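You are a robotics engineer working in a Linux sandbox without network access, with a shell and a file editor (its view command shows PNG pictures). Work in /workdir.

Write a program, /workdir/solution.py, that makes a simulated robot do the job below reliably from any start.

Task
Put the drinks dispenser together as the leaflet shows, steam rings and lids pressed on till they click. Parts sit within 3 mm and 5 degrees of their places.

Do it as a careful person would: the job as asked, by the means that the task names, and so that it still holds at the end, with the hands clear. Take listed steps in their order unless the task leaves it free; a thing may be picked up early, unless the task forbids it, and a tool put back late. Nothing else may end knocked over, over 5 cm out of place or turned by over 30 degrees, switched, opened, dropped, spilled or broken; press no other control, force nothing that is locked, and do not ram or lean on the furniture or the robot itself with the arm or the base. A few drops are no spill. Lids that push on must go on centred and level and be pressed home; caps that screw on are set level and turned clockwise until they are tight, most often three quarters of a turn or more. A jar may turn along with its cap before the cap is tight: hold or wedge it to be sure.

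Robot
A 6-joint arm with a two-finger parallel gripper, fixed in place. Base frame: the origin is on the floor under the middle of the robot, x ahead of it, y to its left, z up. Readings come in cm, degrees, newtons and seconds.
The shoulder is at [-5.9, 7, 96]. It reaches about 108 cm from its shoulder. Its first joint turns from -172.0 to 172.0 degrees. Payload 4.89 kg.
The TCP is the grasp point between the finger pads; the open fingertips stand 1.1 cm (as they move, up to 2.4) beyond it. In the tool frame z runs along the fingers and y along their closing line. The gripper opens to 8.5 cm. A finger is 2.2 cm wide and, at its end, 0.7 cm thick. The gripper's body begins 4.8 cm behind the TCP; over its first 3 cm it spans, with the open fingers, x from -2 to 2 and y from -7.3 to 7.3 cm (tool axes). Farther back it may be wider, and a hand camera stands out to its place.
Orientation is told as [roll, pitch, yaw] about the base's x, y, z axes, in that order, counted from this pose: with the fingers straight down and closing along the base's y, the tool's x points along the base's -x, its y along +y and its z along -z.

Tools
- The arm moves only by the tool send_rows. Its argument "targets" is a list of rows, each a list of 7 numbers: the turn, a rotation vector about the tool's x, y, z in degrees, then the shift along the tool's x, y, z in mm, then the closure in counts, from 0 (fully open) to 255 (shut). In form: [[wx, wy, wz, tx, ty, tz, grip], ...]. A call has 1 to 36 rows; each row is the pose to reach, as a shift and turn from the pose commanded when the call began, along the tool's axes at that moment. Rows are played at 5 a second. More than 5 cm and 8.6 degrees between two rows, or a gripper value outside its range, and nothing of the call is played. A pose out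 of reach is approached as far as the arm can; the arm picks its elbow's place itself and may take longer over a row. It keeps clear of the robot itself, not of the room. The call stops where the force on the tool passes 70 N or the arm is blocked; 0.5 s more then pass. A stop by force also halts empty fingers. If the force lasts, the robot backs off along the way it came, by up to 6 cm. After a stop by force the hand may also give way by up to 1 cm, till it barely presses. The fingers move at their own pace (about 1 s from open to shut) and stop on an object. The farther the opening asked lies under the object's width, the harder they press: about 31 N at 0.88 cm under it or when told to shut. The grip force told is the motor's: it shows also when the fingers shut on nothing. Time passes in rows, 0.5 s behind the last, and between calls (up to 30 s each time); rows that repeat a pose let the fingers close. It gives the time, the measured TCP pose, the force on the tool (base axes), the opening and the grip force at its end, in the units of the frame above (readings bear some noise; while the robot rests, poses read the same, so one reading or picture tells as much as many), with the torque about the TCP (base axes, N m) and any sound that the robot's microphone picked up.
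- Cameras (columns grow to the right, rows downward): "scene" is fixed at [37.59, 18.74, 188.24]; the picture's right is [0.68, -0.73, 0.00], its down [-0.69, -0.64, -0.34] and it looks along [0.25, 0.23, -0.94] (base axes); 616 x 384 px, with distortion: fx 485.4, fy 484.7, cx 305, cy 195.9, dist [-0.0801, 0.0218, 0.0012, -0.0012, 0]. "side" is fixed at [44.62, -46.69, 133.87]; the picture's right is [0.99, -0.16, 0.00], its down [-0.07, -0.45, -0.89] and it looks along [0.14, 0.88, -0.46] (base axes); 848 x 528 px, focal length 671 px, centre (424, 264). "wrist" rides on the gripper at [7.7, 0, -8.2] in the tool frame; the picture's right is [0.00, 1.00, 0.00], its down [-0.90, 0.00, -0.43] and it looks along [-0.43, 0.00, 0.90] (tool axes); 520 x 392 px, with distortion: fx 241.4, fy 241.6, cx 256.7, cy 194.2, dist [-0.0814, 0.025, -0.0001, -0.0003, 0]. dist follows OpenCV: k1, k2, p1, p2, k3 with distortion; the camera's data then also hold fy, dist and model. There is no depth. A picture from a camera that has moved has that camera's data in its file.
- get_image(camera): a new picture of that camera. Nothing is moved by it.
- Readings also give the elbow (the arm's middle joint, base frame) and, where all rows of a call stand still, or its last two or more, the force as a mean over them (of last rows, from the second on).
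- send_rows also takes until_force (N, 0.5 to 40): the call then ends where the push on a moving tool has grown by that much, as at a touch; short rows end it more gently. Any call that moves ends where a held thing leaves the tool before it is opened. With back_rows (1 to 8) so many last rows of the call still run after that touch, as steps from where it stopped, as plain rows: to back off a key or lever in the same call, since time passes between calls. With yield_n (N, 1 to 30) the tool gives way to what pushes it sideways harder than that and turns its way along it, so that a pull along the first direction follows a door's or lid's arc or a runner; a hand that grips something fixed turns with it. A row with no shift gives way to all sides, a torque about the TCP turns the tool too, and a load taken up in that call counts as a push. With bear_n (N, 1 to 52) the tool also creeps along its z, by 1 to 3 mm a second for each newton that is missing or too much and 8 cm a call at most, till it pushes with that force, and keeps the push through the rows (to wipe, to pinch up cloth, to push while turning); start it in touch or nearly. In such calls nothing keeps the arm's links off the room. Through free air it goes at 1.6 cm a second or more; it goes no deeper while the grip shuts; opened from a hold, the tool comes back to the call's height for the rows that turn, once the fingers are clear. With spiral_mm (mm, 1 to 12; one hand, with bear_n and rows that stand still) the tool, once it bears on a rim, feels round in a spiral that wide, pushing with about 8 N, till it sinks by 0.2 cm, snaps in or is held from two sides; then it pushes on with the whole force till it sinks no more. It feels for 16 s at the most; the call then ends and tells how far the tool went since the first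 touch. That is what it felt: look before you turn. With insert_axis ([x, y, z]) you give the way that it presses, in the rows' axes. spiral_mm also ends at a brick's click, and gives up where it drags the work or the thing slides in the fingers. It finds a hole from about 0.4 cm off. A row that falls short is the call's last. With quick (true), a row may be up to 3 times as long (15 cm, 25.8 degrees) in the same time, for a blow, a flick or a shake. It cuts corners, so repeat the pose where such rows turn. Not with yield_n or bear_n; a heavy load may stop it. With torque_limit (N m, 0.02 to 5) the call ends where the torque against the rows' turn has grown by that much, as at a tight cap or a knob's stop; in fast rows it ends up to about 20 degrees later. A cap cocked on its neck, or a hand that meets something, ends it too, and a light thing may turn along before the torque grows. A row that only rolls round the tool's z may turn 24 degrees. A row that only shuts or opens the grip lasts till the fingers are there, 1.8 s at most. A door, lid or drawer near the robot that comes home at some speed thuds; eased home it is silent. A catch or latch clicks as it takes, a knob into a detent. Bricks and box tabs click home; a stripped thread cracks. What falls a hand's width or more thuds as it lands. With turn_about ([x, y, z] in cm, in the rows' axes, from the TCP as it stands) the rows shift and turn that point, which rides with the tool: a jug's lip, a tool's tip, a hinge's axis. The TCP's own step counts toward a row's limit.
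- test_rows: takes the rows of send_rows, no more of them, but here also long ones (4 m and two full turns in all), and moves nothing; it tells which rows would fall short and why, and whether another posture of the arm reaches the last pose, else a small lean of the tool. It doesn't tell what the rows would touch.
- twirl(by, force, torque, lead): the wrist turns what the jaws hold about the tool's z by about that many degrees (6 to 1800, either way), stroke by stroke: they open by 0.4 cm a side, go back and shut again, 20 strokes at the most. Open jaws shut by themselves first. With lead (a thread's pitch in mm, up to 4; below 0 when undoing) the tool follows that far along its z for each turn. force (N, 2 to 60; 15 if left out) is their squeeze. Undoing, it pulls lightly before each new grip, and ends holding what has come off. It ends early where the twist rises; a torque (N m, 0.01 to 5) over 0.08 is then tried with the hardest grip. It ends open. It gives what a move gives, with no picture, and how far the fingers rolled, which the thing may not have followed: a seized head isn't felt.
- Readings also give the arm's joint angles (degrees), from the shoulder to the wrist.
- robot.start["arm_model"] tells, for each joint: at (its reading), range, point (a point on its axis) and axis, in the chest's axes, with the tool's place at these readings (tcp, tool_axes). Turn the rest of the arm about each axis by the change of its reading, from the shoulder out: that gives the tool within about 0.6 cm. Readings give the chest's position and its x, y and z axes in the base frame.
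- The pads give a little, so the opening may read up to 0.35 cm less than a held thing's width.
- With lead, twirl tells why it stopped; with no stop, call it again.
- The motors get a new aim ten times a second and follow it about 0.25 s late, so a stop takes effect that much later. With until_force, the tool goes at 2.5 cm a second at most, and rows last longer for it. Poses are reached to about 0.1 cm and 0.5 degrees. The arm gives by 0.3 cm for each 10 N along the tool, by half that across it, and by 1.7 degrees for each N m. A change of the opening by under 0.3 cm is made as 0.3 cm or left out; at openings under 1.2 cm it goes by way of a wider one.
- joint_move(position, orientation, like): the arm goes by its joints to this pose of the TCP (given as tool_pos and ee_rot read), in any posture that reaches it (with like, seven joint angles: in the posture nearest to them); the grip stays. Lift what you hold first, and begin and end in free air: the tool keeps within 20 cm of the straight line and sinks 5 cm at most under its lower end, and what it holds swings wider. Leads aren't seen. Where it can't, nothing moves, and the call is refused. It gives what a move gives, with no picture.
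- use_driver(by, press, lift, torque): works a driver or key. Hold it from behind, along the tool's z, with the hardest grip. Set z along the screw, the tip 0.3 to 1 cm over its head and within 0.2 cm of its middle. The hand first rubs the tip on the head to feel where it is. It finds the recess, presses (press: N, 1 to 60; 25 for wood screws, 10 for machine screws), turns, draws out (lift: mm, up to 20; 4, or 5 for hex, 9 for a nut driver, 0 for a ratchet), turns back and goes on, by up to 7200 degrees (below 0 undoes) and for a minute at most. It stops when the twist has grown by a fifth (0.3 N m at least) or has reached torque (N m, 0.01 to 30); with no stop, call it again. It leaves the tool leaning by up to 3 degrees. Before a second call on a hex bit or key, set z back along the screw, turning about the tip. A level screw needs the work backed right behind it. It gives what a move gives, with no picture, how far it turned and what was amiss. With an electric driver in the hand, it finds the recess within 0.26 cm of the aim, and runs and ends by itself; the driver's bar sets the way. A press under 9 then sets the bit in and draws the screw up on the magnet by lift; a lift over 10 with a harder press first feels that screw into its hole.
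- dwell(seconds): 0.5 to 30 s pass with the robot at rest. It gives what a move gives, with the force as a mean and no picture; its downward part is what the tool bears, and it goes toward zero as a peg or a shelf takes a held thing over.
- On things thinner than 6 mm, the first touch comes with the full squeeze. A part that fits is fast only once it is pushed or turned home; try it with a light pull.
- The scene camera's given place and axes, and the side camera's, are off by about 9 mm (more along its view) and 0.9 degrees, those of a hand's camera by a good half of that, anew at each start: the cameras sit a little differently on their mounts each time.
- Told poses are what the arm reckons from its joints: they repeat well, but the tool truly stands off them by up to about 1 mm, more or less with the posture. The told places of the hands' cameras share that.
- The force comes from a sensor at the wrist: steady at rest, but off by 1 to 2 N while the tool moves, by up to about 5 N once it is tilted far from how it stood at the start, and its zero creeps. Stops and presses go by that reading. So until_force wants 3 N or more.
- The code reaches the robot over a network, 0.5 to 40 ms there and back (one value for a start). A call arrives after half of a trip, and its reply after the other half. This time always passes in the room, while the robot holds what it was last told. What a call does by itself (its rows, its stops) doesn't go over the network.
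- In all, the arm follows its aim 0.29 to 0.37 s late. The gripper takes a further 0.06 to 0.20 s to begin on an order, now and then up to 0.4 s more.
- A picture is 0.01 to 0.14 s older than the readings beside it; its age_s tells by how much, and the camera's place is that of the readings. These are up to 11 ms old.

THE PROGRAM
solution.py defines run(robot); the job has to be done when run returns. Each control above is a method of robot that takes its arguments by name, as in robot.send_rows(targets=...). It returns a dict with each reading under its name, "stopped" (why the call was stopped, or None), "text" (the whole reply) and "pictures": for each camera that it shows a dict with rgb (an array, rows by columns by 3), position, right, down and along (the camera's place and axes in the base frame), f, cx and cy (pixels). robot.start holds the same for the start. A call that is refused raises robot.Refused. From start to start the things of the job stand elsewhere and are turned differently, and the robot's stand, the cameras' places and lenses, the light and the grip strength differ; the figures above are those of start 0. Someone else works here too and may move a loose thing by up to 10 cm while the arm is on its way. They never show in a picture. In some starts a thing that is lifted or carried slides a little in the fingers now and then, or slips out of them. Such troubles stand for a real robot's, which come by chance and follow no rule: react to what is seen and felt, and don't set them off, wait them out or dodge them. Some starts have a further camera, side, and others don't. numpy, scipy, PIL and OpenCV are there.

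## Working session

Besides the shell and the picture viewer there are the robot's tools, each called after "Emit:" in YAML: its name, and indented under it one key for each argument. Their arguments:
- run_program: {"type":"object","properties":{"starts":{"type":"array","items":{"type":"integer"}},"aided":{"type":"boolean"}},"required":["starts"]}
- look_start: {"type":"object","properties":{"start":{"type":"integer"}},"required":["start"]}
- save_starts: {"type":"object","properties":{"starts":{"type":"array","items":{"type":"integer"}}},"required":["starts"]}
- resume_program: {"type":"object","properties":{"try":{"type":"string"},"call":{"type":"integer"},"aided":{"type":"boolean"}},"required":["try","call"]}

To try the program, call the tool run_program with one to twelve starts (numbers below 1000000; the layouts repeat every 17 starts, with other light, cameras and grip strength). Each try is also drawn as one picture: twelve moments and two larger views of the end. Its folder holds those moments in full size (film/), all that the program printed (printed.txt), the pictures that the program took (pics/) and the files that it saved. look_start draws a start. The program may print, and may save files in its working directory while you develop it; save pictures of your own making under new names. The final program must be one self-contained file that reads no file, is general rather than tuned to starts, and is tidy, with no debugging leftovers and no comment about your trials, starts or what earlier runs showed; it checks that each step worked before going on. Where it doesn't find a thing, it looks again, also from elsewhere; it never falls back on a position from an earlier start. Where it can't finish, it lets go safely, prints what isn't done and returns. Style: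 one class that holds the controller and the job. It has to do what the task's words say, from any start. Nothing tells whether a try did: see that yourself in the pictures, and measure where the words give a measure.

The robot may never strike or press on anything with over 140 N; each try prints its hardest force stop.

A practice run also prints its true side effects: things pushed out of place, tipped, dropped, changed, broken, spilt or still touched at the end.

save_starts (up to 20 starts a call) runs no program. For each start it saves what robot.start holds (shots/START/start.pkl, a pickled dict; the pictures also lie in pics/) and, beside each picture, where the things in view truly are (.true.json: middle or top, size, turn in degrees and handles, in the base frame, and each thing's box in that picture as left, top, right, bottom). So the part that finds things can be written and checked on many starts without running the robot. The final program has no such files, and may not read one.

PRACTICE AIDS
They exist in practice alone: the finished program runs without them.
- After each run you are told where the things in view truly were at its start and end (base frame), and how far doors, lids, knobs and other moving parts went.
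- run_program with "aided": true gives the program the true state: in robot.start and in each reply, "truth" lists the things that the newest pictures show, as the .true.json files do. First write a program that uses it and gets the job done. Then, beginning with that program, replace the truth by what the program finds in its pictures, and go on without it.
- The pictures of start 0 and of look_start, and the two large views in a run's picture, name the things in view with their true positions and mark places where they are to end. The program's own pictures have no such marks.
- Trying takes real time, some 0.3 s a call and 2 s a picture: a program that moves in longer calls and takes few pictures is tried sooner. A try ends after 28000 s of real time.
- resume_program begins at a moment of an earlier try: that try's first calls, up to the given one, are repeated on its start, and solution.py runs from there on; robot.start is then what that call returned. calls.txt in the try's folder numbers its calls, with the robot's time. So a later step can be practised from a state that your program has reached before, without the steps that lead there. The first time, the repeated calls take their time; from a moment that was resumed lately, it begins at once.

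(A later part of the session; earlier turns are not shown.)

```bash
cd /workdir && grep -v " refit .* [2-9] m" runs/021_start14/log.txt | cut -c1-220 | head -150; ls runs/021_start14/dbg
```

```text
 418.6 c211 == step 8 steam ring real499
 418.6 c211 grasp ring blue final=True cost2.4 w5.2 lean0 phi0 st44
 426.8 c215  refit ring v1 m0.35 e1.1 flat [-0.05  0.25 -0.  ] true[ 0.1  -0.28  0.09] #1
 426.8 c215 !! the part isn't where it was
 435.1 c220  body 2 [ 0.01 -0.05 -0.01 -0.05] m0.64 e15.9
 435.1 c220 == step 8 steam ring real517
 441.5 c224  refit ring v2 m0.57 e5.2 flat [-0.02  0.03  0.  ] true[ 0.06 -0.06  0.09] 
 441.5 c224  located ring m0.56 [57.64 20.26 75.61] tilt0 true[ 0.06 -0.06  0.09]
 441.5 c224 grasp ring blue final=True cost2.4 w5.2 lean0 phi0 st44
 447.8 c227  refit ring v1 m0.56 e3.4 flat [ 0.01  0.03 -0.  ] true[ 0.05 -0.09  0.09] #2
 453.8 c229  width 5.17
 459.7 c232  body 1 [-0.04  0.01 -0.01  0.01] m0.53 e5.6
 459.7 c232  hold ring m0.47 w5.17 [-0.03 -0.01 -0.  ] [-0.01  0.03 -0.  ] true[ 0.1  -0.08  0.06] #3
 459.7 c232  seat [ 0.04 -0.01  0.  ]
 464.9 c235  feel short 0.25 [-0.04 -0.05 -0.24]
 464.9 c235  lead_in True tool-way [-0.01  0.06  0.14]
 468.4 c238  body 1 [-0.01  0.03 -0.   -0.03] m0.61 e7.3
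 468.4 c238  refit ring v1 m0.58 e3.6 tilt0 [0.01 0.04 0.02] true[ 0.16 -0.05  0.18] #4
 468.4 c238  home? True [-0.02 -0.    0.02  0.01  0.24 90.03]
 474.4 c243    > {'until_force': 28} heard: snap | stopped in row 15: touch [-0.9  0.3  2.8]
 477.9 c243  feel short 2.24 [-0.06 -0.07 -2.23]
 481.0 c245  press True
 481.0 c245 == step 9 steam ring real588
 481.0 c245 grasp ring blue final=True cost2.4 w5.2 lean0 phi0 st48
 492.2 c249  steady 0.17/0.47 -> 0.10/0.42
 492.2 c250  refit ring v1 m0.64 e4.3 flat [0.02 0.   0.  ]  #5
 498.6 c253  width 5.08
 505.6 c256  steady 0.18/0.38 -> 0.11/0.17
 505.6 c257  body 1 [0.04 0.02 0.01 0.03] m0.58 e9.0
 505.6 c257  hold ring m0.34 w5.08 [-0.01 -0.   -0.  ] [ 0. -0. -0.]  #6
 505.6 c257  seat [ 0.06 -0.01  0.  ]
 509.7 c259  feel short 0.23 [-0.07  0.01 -0.22]
 509.7 c259  lead_in True tool-way [0.05 0.05 0.12]
 513.2 c262  body 1 [ 0.01 -0.01  0.01  0.01] m0.55 e8.6
 513.2 c262  refit ring v1 m0.58 e3.6 tilt0 [ 0.12 -0.07 -0.  ]  #7
 513.2 c262  home? True [ 0.11  0.06 -0.01  0.24  0.15 89.97]
 517.7 c265  steady 0.04/0.37 -> 0.10/0.38
 519.5 c267    > {'until_force': 28} heard: snap | stopped in row 15: touch [-0.4  0.4  2.1]
 523.0 c267  feel short 2.23 [-0.    0.01 -2.23]
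 526.1 c269  press True
 526.1 c269 == step 10 steam ring real651
 535.5 c274  refit ring v2 m0.63 e6.2 tilt17 [ 0.04  0.03 -0.  ]  
 535.5 c274  located ring m0.63 [74.86  2.82 75.23] tilt17 
 535.5 c274 grasp ring blue final=True cost2.6 w5.2 lean2 phi15 st58
 540.6 c278  refit ring v1 m0.60 e3.9 tilt17 [-0.01  0.03 -0.01]  #8
 545.3 c280  steady 0.07/0.28 -> 0.08/0.31
 547.8 c281  width 5.12
 554.7 c285  body 1 [-0.04  0.02  0.    0.01] m0.62 e8.0
 554.7 c285  hold ring m0.37 w5.12 [-0.05  0.   -0.  ] [-0.    0.05  0.  ]  #9
 554.7 c285  seat [ 0.02 -0.02  0.  ]
 557.8 c288    > {'until_force': 5} stopped in row 7: touch [-0.8  0.2  1.1]
 560.1 c288  feel short 0.29 [-0.02  0.04 -0.29]
 560.1 c288  lead_in True tool-way [ 0.05 -0.01  0.18]
 563.6 c291  body 1 [ 0.02 -0.    0.   -0.05] m0.64 e9.8
 563.6 c291  refit ring v1 m0.56 e3.4 tilt1 [ 0.1  -0.13  0.01]  #10
 563.6 c291  home? True [  0.15   0.01   0.01  -0.25   0.45 135.05]
 568.9 c295    > {'until_force': 28} heard: snap | stopped in row 16: touch [-0.5  1.5  3.2]
 572.5 c295  feel short 2.21 [ 0.02 -0.06 -2.21]
 575.6 c297  press True
 575.6 c297 == step 11 canister real724
 575.6 c297 grasp canister orange final=True cost0.3 w7.2 lean0 phi0 st68
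 582.3 c300  steady 0.29/0.44 -> 0.08/0.36
 582.3 c301  refit canister v1 m0.37 e2.0 flat [-0.01  0.03 -0.  ] true[0.04 0.03 0.08] #11
 582.3 c301 !! the part isn't where it was
 588.5 c306  body 2 [ 0.03 -0.03  0.01  0.12] m0.66 e16.6
 588.5 c306 == step 11 canister real739
 595.0 c310  refit canister v2 m0.54 e6.9 flat [-0.03  0.03 -0.  ] true[0.06 0.03 0.08] 
 595.0 c310  located canister m0.54 [44.44 65.07 78.22] tilt0 true[0.06 0.03 0.08]
 595.0 c310 grasp canister orange final=True cost0.3 w7.2 lean0 phi0 st68
 602.3 c314  refit canister v1 m0.37 e2.1 flat [ 0.   -0.01 -0.  ] true[0.06 0.04 0.08] #12
 608.7 c317  width 7.21
 615.1 c321  body 1 [-0.04  0.03 -0.01  0.  ] m0.38 e2.7
 615.1 c321  hold canister m0.51 w7.21 [-0.04  0.01  0.23] [-0.05 -0.15  0.04] true[0.03 0.01 0.22] #13
 615.1 c321  seat [0. 0. 0.]
 620.7 c324  lead_in True tool-way [-0.04  0.01 -0.11]
 623.7 c327  body 1 [-0.02  0.   -0.01 -0.01] m0.30 e1.2
 623.7 c327  refit canister v1 m0.58 e5.2 tilt1 [ 0.    0.01 -0.  ] true[0.07 0.07 0.08] #14
 623.7 c327  home? True [-0.01  0.04  0.02  0.44  0.68 -0.7 ]
 623.7 c327 == step 12 canister real788
 623.7 c327 grasp canister brown final=True cost0.3 w7.2 lean0 phi0 st70
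 629.4 c330  steady 0.09/0.52 -> 0.09/0.20
 629.4 c331  refit canister v1 m0.48 e3.9 flat [-0.03  0.03 -0.  ] true[ 0.13 -0.06  0.08] #15
 634.2 c333  steady 0.12/0.21 -> 0.09/0.50
 635.8 c334  width 7.21
 643.8 c338  body 1 [-0.01  0.02 -0.    0.04] m0.51 e2.3
 643.8 c338  hold canister m0.50 w7.21 [-0.05 -0.01  0.19] [-0.01  0.85 -0.01] true[0.03 0.04 0.15] #16
 643.8 c338  seat [0. 0. 0.]
 647.0 c340  steady 0.08/0.39 -> 0.10/0.17
 649.4 c341  lead_in True tool-way [ 0.08 -0.04 -0.03]
 652.5 c344  body 1 [-0.04 -0.01 -0.01  0.03] m0.40 e2.2
 652.5 c344  refit canister v1 m0.51 e4.1 tilt1 [-0.03 -0.01 -0.04] true[ 0.07 -0.08  0.1 ] #17
 652.5 c344  home? True [ 0.02 -0.06 -0.06 -0.45 -0.37 -0.19]
 652.5 c344 == step 13 canister real833
 652.5 c344 grasp canister green final=True cost0.3 w7.2 lean0 phi0 st74
 659.2 c348  refit canister v1 m0.49 e4.1 flat [-0.11 -0.09 -0.  ] true[0.14 0.02 0.08] #18
 666.2 c351  width 7.21
 674.8 c355  body 1 [-0.02  0.01 -0.   -0.02] m0.39 e1.3
 674.8 c355  hold canister m0.42 w7.21 [-0.02 -0.    0.02] [ 0.03 -0.04 -0.01] true[ 0.02 -0.06  0.05] #19
 674.8 c355  seat [0. 0. 0.]
 680.4 c358  lead_in True tool-way [0.03 0.06 0.03]
 683.5 c361  body 1 [-0.05  0.02 -0.    0.01] m0.47 e1.7
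 683.5 c361  refit canister v1 m0.49 e4.1 tilt1 [ 0.01 -0.02 -0.02] true[ 0.11 -0.02  0.07] #20
 683.5 c361  home? True [ 0.05 -0.04 -0.02 -0.25  0.37 -0.09]
 683.5 c361 == step 14 stirrer real877
 683.5 c361 grasp stirrer white final=True cost0.3 w1.4 lean0 phi0 st40
 696.2 c365  steady 0.11/0.24 -> 0.08/0.34
 696.2 c366  refit stirrer v1 m0.53 e3.8 flat [-0.05  0.05 -0.  ] true[ 0.08 -0.07  0.09] #21
 701.0 c368  steady 0.08/0.34 -> 0.10/0.37
 702.7 c369  width 1.39
 709.5 c373  body 1 [ 0.01 -0.03 -0.   -0.  ] m0.33 e0.8
 709.5 c373  hold stirrer m0.18 w1.39 [0. 0. 0.] [0. 0. 0.] true[ 0.14 -0.03  0.21] #22
 709.5 c373  seat [-0.05 -0.06 -0.66]
 712.7 c375  steady 0.06/0.36 -> 0.10/0.24
 718.3 c376  lead_in True tool-way [-0.02 -0.05 -0.11]
 721.4 c379  body 1 [ 0.02 -0.05  0.    0.01] m0.28 e0.2
 721.4 c379  refit stirrer v1 m0.46 e2.4 tilt2 [-0.08  0.04 -0.  ] true[ 0.09 -0.09  0.21] #23
 721.4 c379  home? True [-0.09 -0.03 -0.    0.19 -0.15 89.59]
 721.4 c379 == step 15 stirrer real934
 721.4 c379 grasp stirrer white final=True cost0.3 w1.4 lean0 phi0 st56
 728.9 c383  refit stirrer v1 m0.43 e2.4 flat [-0.03  0.02 -0.  ] true[ 0.09 -0.08  0.09] #24
 733.6 c385  steady 0.12/0.30 -> 0.10/0.24
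 735.1 c386  width 1.39
 742.9 c389  steady 0.16/0.38 -> 0.13/0.40
 742.9 c390  body 1 [ 0.01 -0.04  0.   -0.07] m0.47 e2.0
 742.9 c390  hold stirrer m0.35 w1.39 [-0.    0.01  0.  ] [-0.01 -0.01  0.02] true[ 0.1  -0.07  0.03] #25
 742.9 c390  seat [ 0.   -0.04  0.34]
 751.7 c393  lead_in True tool-way [ 0.09 -0.05 -0.02]
 754.8 c396  body 1 [-0.03  0.01 -0.   -0.02] m0.42 e1.4
 754.8 c396  refit stirrer v1 m0.41 e1.6 tilt3 [-0.06  0.07 -0.  ] true[ 0.06 -0.13  0.22] #26
 754.8 c396  home? False [-0.1   0.   -0.    0.32 -0.13 90.27]
 761.8 c401  refit stirrer v2 m0.22 e-0.3 tilt3 [-0.04 -0.03  0.08] true[ 0.04 -0.04  0.14] #28
 773.7 c409  refit stirrer v6 m0.45 e5.2 tilt3 [-0.01 -0.04  0.12] true[ 0.02 -0.03  0.1 ] #30
 773.7 c409  located stirrer m0.47 [48.39 58.4  79.42] tilt5 
 773.7 c409  body 6 [ 0.03 -0.03 -0.   -0.1 ] m0.48 e8.1
 773.7 c409 == step 15 stirrer real1046
 816.1 c414  refit stirrer v2 m0.06 e-2.8 tilt9 [-0.05  0.07 -0.05]  #32
 829.1 c422  refit stirrer v6 m0.05 e-6.3 tilt7 [-0.22 -0.13  0.03]  #34
 829.1 c422 !! part not found
 860.1 c426  body 2 [0.01 0.02 0.   0.09] m0.49 e4.4
 860.1 c426 == step 15 stirrer real1147
 860.1 c426 grasp stirrer white final=True cost0.4 w1.4 lean0 phi0 st71
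 868.1 c429  steady 0.09/0.03 -> 0.10/0.13
 868.1 c430  refit stirrer v1 m0.45 e2.7 flat [-0.06  0.05  0.  ] true[ 0.14 -0.01  0.09] #35
 874.5 c433  width 1.39
 882.9 c437  body 1 [ 1.26  0.64 -0.   -0.04] m0.14 e-0.8
 882.9 c437  hold stirrer m0.24 w1.39 [0. 0. 0.] [0. 0. 0.] true[ 0.06 -0.09  0.08] #36
 882.9 c437  seat [ 0.13 -0.08  1.26]
 886.0 c439  steady 0.07/0.59 -> 0.09/0.38
 886.0 c440    > {'until_force': 5} stopped in row 4: touch [-0.6 -0.8  0.4]
 887.5 c440  feel short 5.79 [-0.05 -0.03 -5.79]
001_refit_ring.jpg
002_refit_ring.jpg
003_hold_ring.jpg
004_refit_ring.jpg
005_refit_ring.jpg
006_hold_ring.jpg
007_refit_ring.jpg
008_refit_ring.jpg
009_hold_ring.jpg
010_refit_ring.jpg
011_refit_canister.jpg
012_refit_canister.jpg
013_hold_canister.jpg
014_refit_canister.jpg
015_refit_canister.jpg
016_hold_canister.jpg
017_refit_canister.jpg
018_refit_canister.jpg
019_hold_canister.jpg
020_refit_canister.jpg
021_refit_stirrer.jpg
022_hold_stirrer.jpg
023_refit_stirrer.jpg
024_refit_stirrer.jpg
025_hold_stirrer.jpg
026_refit_stirrer.jpg
027_refit_stirrer.jpg
028_refit_stirrer.jpg
029_refit_stirrer.jpg
030_refit_stirrer.jpg
031_refit_stirrer.jpg
032_refit_stirrer.jpg
033_refit_stirrer.jpg
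034_refit_stirrer.jpg
035_refit_stirrer.jpg
036_hold_stirrer.jpg
037_hold_stirrer.jpg
038_hold_stirrer.jpg
```

View /workdir/runs/021_start14/film.png

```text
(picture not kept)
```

```bash
cd /workdir && cat src/a_geometry.py src/b_shapes.py
```

```text
"""Assembles the drinks dispenser in the leaflet's order.

Lengths are in cm, poses are 4 x 4 matrices in the robot's base frame. Every thing has a small solid model.
The models are fitted to the edges in the wrist camera's pictures, and they also serve to choose grips and paths
that touch nothing.
"""
from collections import namedtuple
from contextlib import suppress
from functools import partial
from itertools import permutations, product
from types import SimpleNamespace

import cv2
import numpy as np
from scipy import ndimage
from scipy.spatial import ConvexHull
from scipy.spatial.transform import Rotation

X, Y, Z = np.eye(3)


# ---------------------------------------------------------------- poses

def norm(v):
    return np.linalg.norm(v, axis=-1)


def unit(v):
    return v / np.maximum(norm(v), 1e-9)[..., None]


def frame(rotation=np.eye(3), place=(0, 0, 0)):
    rotation, place = np.asarray(rotation, float), np.asarray(place, float)
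    pose = np.zeros(np.broadcast_shapes(rotation.shape[:-2], place.shape[:-1]) + (4, 4))
    pose[..., :3, :3], pose[..., :3, 3], pose[..., 3, 3] = rotation, place, 1
    return pose


def shift(*place):
    return frame(place=place[0] if len(place) == 1 else place)


def turn(axis, degrees):
    return frame(Rotation.from_rotvec(np.multiply.outer(np.radians(degrees), axis)).as_matrix())


def twist(step):
    """The pose for a shift (first three) and a rotation vector (last three)."""
    return frame(Rotation.from_rotvec(step[3:]).as_matrix(), step[:3])


def untwist(pose):
    return np.concatenate([pose[..., :3, 3], Rotation.from_matrix(pose[..., :3, :3]).as_rotvec()], -1)


def inverse(pose):
    back = np.swapaxes(pose[..., :3, :3], -1, -2)
    return frame(back, -(back @ pose[..., :3, 3:])[..., 0])


def moved(pose, points):
    return points @ np.swapaxes(pose[..., :3, :3], -1, -2) + pose[..., None, :3, 3]


def angle_between(a, b):
    return np.degrees(np.arccos(np.clip((a * b).sum(-1), -1, 1)))


def heading(pose):
    return np.degrees(np.arctan2(pose[1, 0], pose[0, 0]))


def bearing(degrees):
    a = np.radians(degrees)
    return np.stack([np.cos(a), np.sin(a), 0 * a], -1)


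def blend(start, end, shares):
    """Poses on the straight way from start to end."""
    swing = Rotation.from_matrix(end[:3, :3] @ start[:3, :3].T).as_rotvec()
    shares = np.asarray(shares, float)[:, None]
    return frame(Rotation.from_rotvec(shares * swing).as_matrix() @ start[:3, :3],
                 start[:3, 3] + shares * (end[:3, 3] - start[:3, 3]))


def gaps(path):
    """Shift and turn (degrees) between the poses of a path."""
    steps = untwist(inverse(path[:-1]) @ path[1:])
    return norm(steps[:, :3]), np.degrees(norm(steps[:, 3:]))


def line(*poses, step=0.5):
    path = [poses[0][None]]
    for start, end in zip(poses, poses[1:]):
        far, swing = gaps(np.array([start, end]))
        count = int(max(far[0] / step, swing[0] / (4 * step))) + 1
        path.append(blend(start, end, np.arange(1, count + 1) / count))
    return np.concatenate(path)


# ---------------------------------------------------------------- the arm and the hand

UPPER_ARM, FOREARM, SIDE_STEP, WRIST_LINK, HAND_LENGTH = 42.5, 39.2, 13.4, 10.0, 24.2
FULL_STRETCH = 81.4
FULL_OPENING = 8.5
FINGERS_DOWN = np.diag([-1.0, 1.0, -1.0])
CAMERA_MOUNT = frame(np.array([[0, 1, 0], [-0.9031, 0, -0.4294], [-0.4294, 0, 0.9031]]).T, (7.7, 0, -8.2))


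def posture(poses, shoulder):
    """For tool poses: base turn, reach and height of the wrist, slope of the wrist link, wrist bend, tool roll."""
    along = poses[..., :3, 2]
    wrist = poses[..., :3, 3] - HAND_LENGTH * along - shoulder
    base = np.arctan2(wrist[..., 1], wrist[..., 0]) - np.arcsin(SIDE_STEP / np.maximum(norm(wrist[..., :2]), 14))
    out, across = bearing(np.degrees(base)), bearing(np.degrees(base) + 90)
    link = unit(np.cross(along, across))
    inner = wrist - WRIST_LINK * link
    return np.stack([base, (inner * out).sum(-1), inner[..., 2], np.arctan2(link[..., 2], (link * out).sum(-1)),
                     np.radians(angle_between(along, across)),
                     np.arctan2((poses[..., :3, 1] * link).sum(-1), -(poses[..., :3, 0] * link).sum(-1))], -1)


def arm_frames(q, shoulder):
    """For postures: the tool pose and the points elbow, forearm's end, wrist, hand's root."""
    base, reach, height, slope, bend, roll = (q[..., i, None] for i in range(6))
    out, across = bearing(np.degrees(q[..., 0])), bearing(np.degrees(q[..., 0]) + 90)
    link = np.cos(slope) * out + np.sin(slope) * Z
    along = np.cos(bend) * across + np.sin(bend) * np.cross(across, link)
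    tool_x = np.sin(roll) * np.cross(link, along) - np.cos(roll) * link
    inner = shoulder + reach * out + height * Z
    root = inner + SIDE_STEP * across + WRIST_LINK * link
    span = np.hypot(reach, height)
    lean = np.arctan2(height, reach) + np.arccos(np.clip(
        (UPPER_ARM ** 2 + span ** 2 - FOREARM ** 2) / (2 * UPPER_ARM * span), -1, 1))
    elbow = shoulder + UPPER_ARM * (np.cos(lean) * out + np.sin(lean) * Z)
    pose = frame(np.stack([tool_x, np.cross(along, tool_x), along], -1), root + HAND_LENGTH * along)
    return pose, elbow, inner, inner + SIDE_STEP * across, root


def stretch(q):
    return np.hypot(q[..., 1], q[..., 2])


def reachable(q):
    return ((stretch(q) < FULL_STRETCH) & (q[..., 1] > 17) & (abs(q[..., 0]) < np.radians(165))
            & (abs(q[..., 3]) < np.radians(80)) & (abs(q[..., 4] - np.pi / 2) < np.radians(72))
            & (abs(q[..., 5]) < np.radians(170)))


def fingertip(opening):
    """How far the fingertips stand beyond the TCP."""
    return np.sqrt(5.714 ** 2 - (opening / 2 - 0.49) ** 2) - 3.203


def hand_balls(opening):
    """Balls (x, y, z, radius) that fill the hand at this opening, in the tool frame. The pads come first."""
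    half, tip = opening / 2, fingertip(opening)
    inner, outer = np.array([half + 0.75, tip - 4.45]), np.array([half + 2.55, tip - 5.1])
    knuckle = np.array([np.interp(opening, (0, 5), (5.7, 6.25)), np.interp(opening, (0, 5.25, 8.5), (-6.5, -7.7, -8.95))])
    finger = [(x, half + 0.35, tip - back, 0.35) for x in (-0.75, 0, 0.75) for back in np.arange(0.35, 3.75, 0.6)]
    finger += [(x, half + y, tip, 0) for x in (-1.1, 0, 1.1) for y in (0, 0.7)]
    finger += [(x, half + 0.82, tip - back, 0.5) for x in (-0.55, 0.55) for back in (1.1, 1.9, 2.7, 3.5)]
    for start, end, count, wide, radius in ((inner, outer, 3, 0.7, 0.7), (inner, (1.3, -7.75), 4, 1.15, 0.7),
                                            (outer, knuckle, 5, 0.55, 0.75), (knuckle, (3, -10), 3, 0.5, 0.9)):
        finger += [(x, y, z, radius) for y, z in np.linspace(start, end, count) for x in (-wide, wide)]
    rest = [(0, y, -6.45, 1.55) for y in (-1.3, 0, 1.3)] + [(0, y, -8.4, 2) for y in (-2.5, 0, 2.5)]
    rest += [(0, 0, z, 4) for z in (-12.8, -15, -18)] + [(0, 0, -21, 4.6), (8.15, 0, -10, 2), (5.8, 0, -11.2, 1.2)]
    rest += [(-4.4, y, z, 1.6) for y in (-0.7, 0.7) for z in (-9.7, -11.4)]
    return np.concatenate([np.stack([finger, np.multiply(finger, (1, -1, 1, 1))], 1).reshape(-1, 4), rest])


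# ---------------------------------------------------------------- solid models

def block(x, y, z):
    """A box from three ranges; a single number stands for plus and minus that much."""
    return np.array([(-a, a) if np.isscalar(a) else sorted(a) for a in (x, y, z)], float).T


def corners(box):
    return np.array(list(product(*box.T)))


def lattice(low, high, step):
    axes = [(a + b) / 2 + step * (np.arange(n) - (n - 1) / 2)
            for a, b in zip(low, high) for n in [int((b - a) / step + 1e-6) + 1]]
    return np.stack(np.meshgrid(*axes, indexing="ij"), -1).reshape(-1, len(axes))


def box_distance(boxes, points):
    beyond = abs(points[..., None, :] - boxes.mean(-2)) - np.ptp(boxes, axis=-2) / 2
    return norm(np.maximum(beyond, 0)) + np.minimum(beyond.max(-1), 0)


def distance(shape, points):
    """Signed distance of points (n x 3, in the shape's frame) from its surface."""
    found = box_distance(shape.boxes, points).min(1, initial=np.inf)
    if len(shape.profile):
        start, side = shape.profile, np.roll(shape.profile, -1, 0) - shape.profile
        flat = np.stack([norm(points[:, :2]), points[:, 2]], -1)[:, None] - start
        share = np.clip((flat * side).sum(-1) / (side * side).sum(-1), 0, 1)
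        level = flat[..., 1] / np.where(side[:, 1] == 0, 1e-12, side[:, 1])
        crossed = ((flat[..., 1] < 0) != (flat[..., 1] < side[:, 1])) & (flat[..., 0] < level * side[:, 0])
        found = np.minimum(found, norm(flat - share[..., None] * side).min(1) * (1 - 2 * (crossed.sum(1) % 2)))
    return found


def pierces(boxes, eye, rays):
    """Which boxes each ray meets between the eye and its end."""
    near, far = 0, 1
    for axis in range(3):
        a, b = (boxes[:, :, axis].T - eye[axis])[:, None] / (rays[:, axis, None] + 1e-12)
        near, far = np.maximum(near, np.minimum(a, b)), np.minimum(far, np.maximum(a, b))
    return near < far


def blocks(shape, eye, rays):
    """Whether the shape lies on each ray, between the eye and the ray's end."""
    met = pierces(shape.bounds[None], eye, rays)[:, 0]
    if not met.any():
        return met
    rays = rays[met]
    hit = pierces(shape.boxes, eye, rays).any(1)
    if len(shape.profile):
        (r0, z0), (dr, dz) = shape.profile.T, (np.roll(shape.profile, -1, 0) - shape.profile).T
        dz = np.where(dz == 0, 1e-3, dz)
        radius, growth = dz * r0 + dr * (eye[2] - z0), dr * rays[:, 2:]
        a = dz ** 2 * (rays[:, :2] ** 2).sum(1)[:, None] - growth ** 2
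        b = dz ** 2 * (rays[:, :2] @ eye[:2])[:, None] - radius * growth
        square = b * b - a * (dz ** 2 * (eye[:2] @ eye[:2]) - radius ** 2)
        for sign in (-1, 1):
            at = (sign * np.sqrt(np.maximum(square, 0)) - b) / np.where(a == 0, 1e-12, a)
            share = (eye[2] + at * rays[:, 2:] - z0) / dz
            hit |= ((square > 0) & (at > 0) & (at < 1) & (share >= 0) & (share <= 1)).any(1)
    met[met] = hit
    return met


def along_line(start, end, step):
    count = int(norm(end - start) / step) + 1
    points = start + (np.arange(count) + 0.5)[:, None] / count * (end - start)
    return np.stack([points, np.tile(unit(end - start), (count, 1))], 1)


def along_circle(centre, radius, step):
    angles = np.linspace(0, 360, 4 * int(1.5 * radius / step + 2), endpoint=False)
    return np.stack([centre + radius * bearing(angles), bearing(angles + 90)], 1)


def along_box(box, step):
    ends = corners(box)
    return np.concatenate([along_line(a, b, step) for a in ends for b in ends
                           if (b > a).sum() == 1 and (b >= a).all()])


def some(points, count):
    return points[np.random.default_rng(0).permutation(len(points))[:count]]


def solid(name, boxes=(), profile=(), marks=(), step=0.35, rests=(), leans=(), alike=()):
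    """A model from boxes and a (radius, height) profile round the z axis.

    Marks are further edges on its faces. Rests and leans are the turns from upright (axis, degrees) in which it
    may lie on the flat or be propped up. Alike are the moves after which it looks nearly the same.
    It holds its edges (points with their directions), points on its skin and the corners of its convex pieces.
    """
    shape = SimpleNamespace(name=name, boxes=np.reshape(boxes, (-1, 2, 3)), profile=np.reshape(profile, (-1, 2)),
                            step=step, rests=[np.eye(4)] + [turn(*tip) for tip in rests], alike=[np.eye(4), *alike])
    shape.tips = shape.rests + [turn(*tip) for tip in leans]
    shape.round = len(shape.profile) > 0 and shape.profile[:, 0].max() > 1
    edges = [along_circle(z * Z, r, step) for r, z in shape.profile if r > 0]
    for box in shape.boxes:
        points, ways = along_box(box, step).swapaxes(0, 1)
        across, up = np.roll(ways, 1, 1), np.roll(ways, 2, 1)
        filled = sum(distance(shape, points + 0.03 * (a * across + b * up)) < 0 for a in (-1, 1) for b in (-1, 1))
        edges.append(np.stack([points, ways], 1)[filled % 2 == 1])
    shape.rim = np.concatenate([np.concatenate(edges)[:, 0]] + [corners(box) for box in shape.boxes])
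    shape.edges = np.concatenate(edges + list(marks))
    shape.bounds = np.array([shape.rim.min(0), shape.rim.max(0)])
    shape.middle, shape.radius = shape.bounds.mean(0), norm(shape.rim - shape.bounds.mean(0)).max()
    skin = [along_circle(z * Z, r, 2 * step)[:, 0] for ends in zip(shape.profile, np.roll(shape.profile, -1, 0))
            for r, z in along_line(*ends, 2 * step)[:, 0] if r > 0]
    for (low, high), axis in product(shape.boxes, np.eye(3, dtype=bool)):
        inner = lattice(low, np.maximum(low, high - step), 2 * step) + np.minimum(step, high - low) / 2
        skin += [np.unique(np.where(axis, side, inner), axis=0) for side in (low, high)]
    skin = np.concatenate(skin)
    shape.skin = skin[distance(shape, skin) > -0.01]
    ring = bearing(np.arange(0, 360, 30))
    shape.pieces = [corners(box) for box in shape.boxes] + [
        np.concatenate([r0 * ring + z0 * Z, r1 * ring + z1 * Z])
        for (r0, z0), (r1, z1) in zip(shape.profile, shape.profile[1:]) if z1 > z0]
    return shape


PITCH = 7.8
HOLE_Y, SEAT_Y, BAY_Y = -4.5, 3.9, -5.03
FLOOR_Z, SHELF_Z, TOP_Z, RAIL_Z = 1.2, 11.7, 15.0, 15.75
LANES = (-PITCH, 0.0, PITCH)
SIDES = (-1, 1)
LEANS = [(X, a) for a in (25, 50, 130, 155)]

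BODY = solid(
    "body", step=0.7,
    boxes=[block(11.92, (-0.7, 8.25), (0, TOP_Z)), block(12, (-8.2, -0.7), (0, FLOOR_Z)),
           block(12, (-7.9, -0.7), (10.5, SHELF_Z)), block(10.15, (-2.1, -0.7), (FLOOR_Z, 2.1))]
    + [block((10.15 * s, 10.95 * s), (-8.2, -0.7), (FLOOR_Z, 2.1)) for s in SIDES]
    + [block((x + 2.78 * s, x + 3.18 * s), (SEAT_Y - 3, SEAT_Y + 3), (TOP_Z, RAIL_Z)) for x in LANES for s in SIDES]
    + [block((x - 2.2, x + 2.2), (SEAT_Y + 3.68 * s, SEAT_Y + 4.08 * s), (TOP_Z, RAIL_Z)) for x in LANES for s in SIDES],
    marks=[along_circle(np.array([x, HOLE_Y, SHELF_Z]), 0.95, 0.25) for x in LANES]
    + [along_box(block((x - 1.8, x + 1.8), (SEAT_Y - 1.4, SEAT_Y + 1.4), (15.02, 15.02)), 0.7) for x in LANES])
PAN = solid(
    "drip pan", step=0.5,
    boxes=[block(9.96, 2.77, (0, 0.3)), block(1.73, (-7.16, -2.77), (0.22, 1.22))]
    + [block(9.96, (2.54 * s, 2.77 * s), (0, 1.4)) for s in SIDES]
    + [block((9.74 * s, 9.96 * s), 2.77, (0, 1.4)) for s in SIDES])
GRID = solid(
    "drip grid", step=0.5, alike=[shift(0, y, 0) for y in (-2, -1, 1, 2)],
    boxes=[block(10, (y - 0.27, y + 0.27), (0.54, 1.08)) for y in np.arange(-2.5, 3)]
    + [block((x - 0.28, x + 0.28), 2.35, (0, 0.54)) for x in (-9.28, 0, 9.28)])
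NOZZLE = solid(
    "nozzle", step=0.25, rests=[(X, 76), (X, 180)], leans=LEANS + [(X, 100)],
    profile=[(0.39, 0), (0.84, 0.12), (0.85, 2.2), (1.39, 2.26), (1.39, 3.13), (0.39, 3.2)])
FUNNEL = solid(
    "funnel", rests=[(X, 71.6), (X, 180)], leans=LEANS + [(X, 100)],
    profile=[(1.5, 0), (1.8, 0), (1.8, 1.3), (2.6, 2.4), (2.6, 3.4), (2.3, 3.4), (2.3, 2.4), (1.5, 1.3), (0.5, 1.3),
             (0.5, 1.0), (1.5, 1.0)])
RING = solid(
    "steam ring", rests=[(X, 90), (X, 180)], leans=LEANS,
    profile=[(1.92, 0), (2.22, 0), (2.22, 0.6), (2.6, 0.64), (2.6, 1.33), (1.31, 1.38), (1.31, 0.6), (1.92, 0.6)])
CANISTER = solid(
    "canister", step=0.45, rests=[(Y, 90), (Y, -90), (X, -90), (X, 180)], leans=[(X, 125), (X, 15)],
    boxes=[block(2.66, 3.56, (0, 0.3)), block(0.88, (-9.16, -3.56), (1.72, 2.65))]
    + [block(2.66, (3.35 * s, 3.56 * s), (0, 6.6)) for s in SIDES]
    + [block((2.45 * s, 2.66 * s), 3.56, (0, 6.6)) for s in SIDES],
    profile=[(0, 0.3), (0.24, 0.3), (0.24, 1.72), (0, 1.72)])
STIRRER = solid(
    "stirrer", step=0.3, rests=[(X, 90), (X, 103)], leans=LEANS + [(X, 70)], alike=turn(Z, (30, 60)),
    boxes=[block((0.6 * s, 1.9 * s), 0.14, (0.4, 2.35)) for s in SIDES]
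    + [block(0.14, (0.6 * s, 1.9 * s), (0.4, 2.35)) for s in SIDES],
    profile=[(0.35, 0), (1.9, 0), (1.9, 0.4), (0.7, 0.4), (0.7, 5.57), (0, 5.7), (0, 1.6), (0.35, 1.6)])
LID = solid(
    "lid", rests=[(X, 180), (Y, 152), (Y, -152)], leans=[(X, 20), (Y, 20), (X, 80), (Y, 80)],
    boxes=[block(2.28, 3.2, (0, 0.63)), block(2.66, 3.57, (0.63, 1.38)), block(0.45, 1.75, (1.38, 2.57))])
HOLDER = solid("holder", profile=[(0.96, 0), (1.65, 0), (1.65, 1.15), (0.96, 1.15)])
HOLDER_PLACES = ((-11, 6.8, 1), (-5.8, 6.8, 1), (8, 6.8, 1))
BOARD = solid("board", step=1.0, boxes=[block(14, 16.5, (0, 1))])
LEAFLET = solid("leaflet", step=1.5, boxes=[block(21, (0, 30), (0, 0.1))])
LEAFLET.tips = [turn(X, 60)]
```

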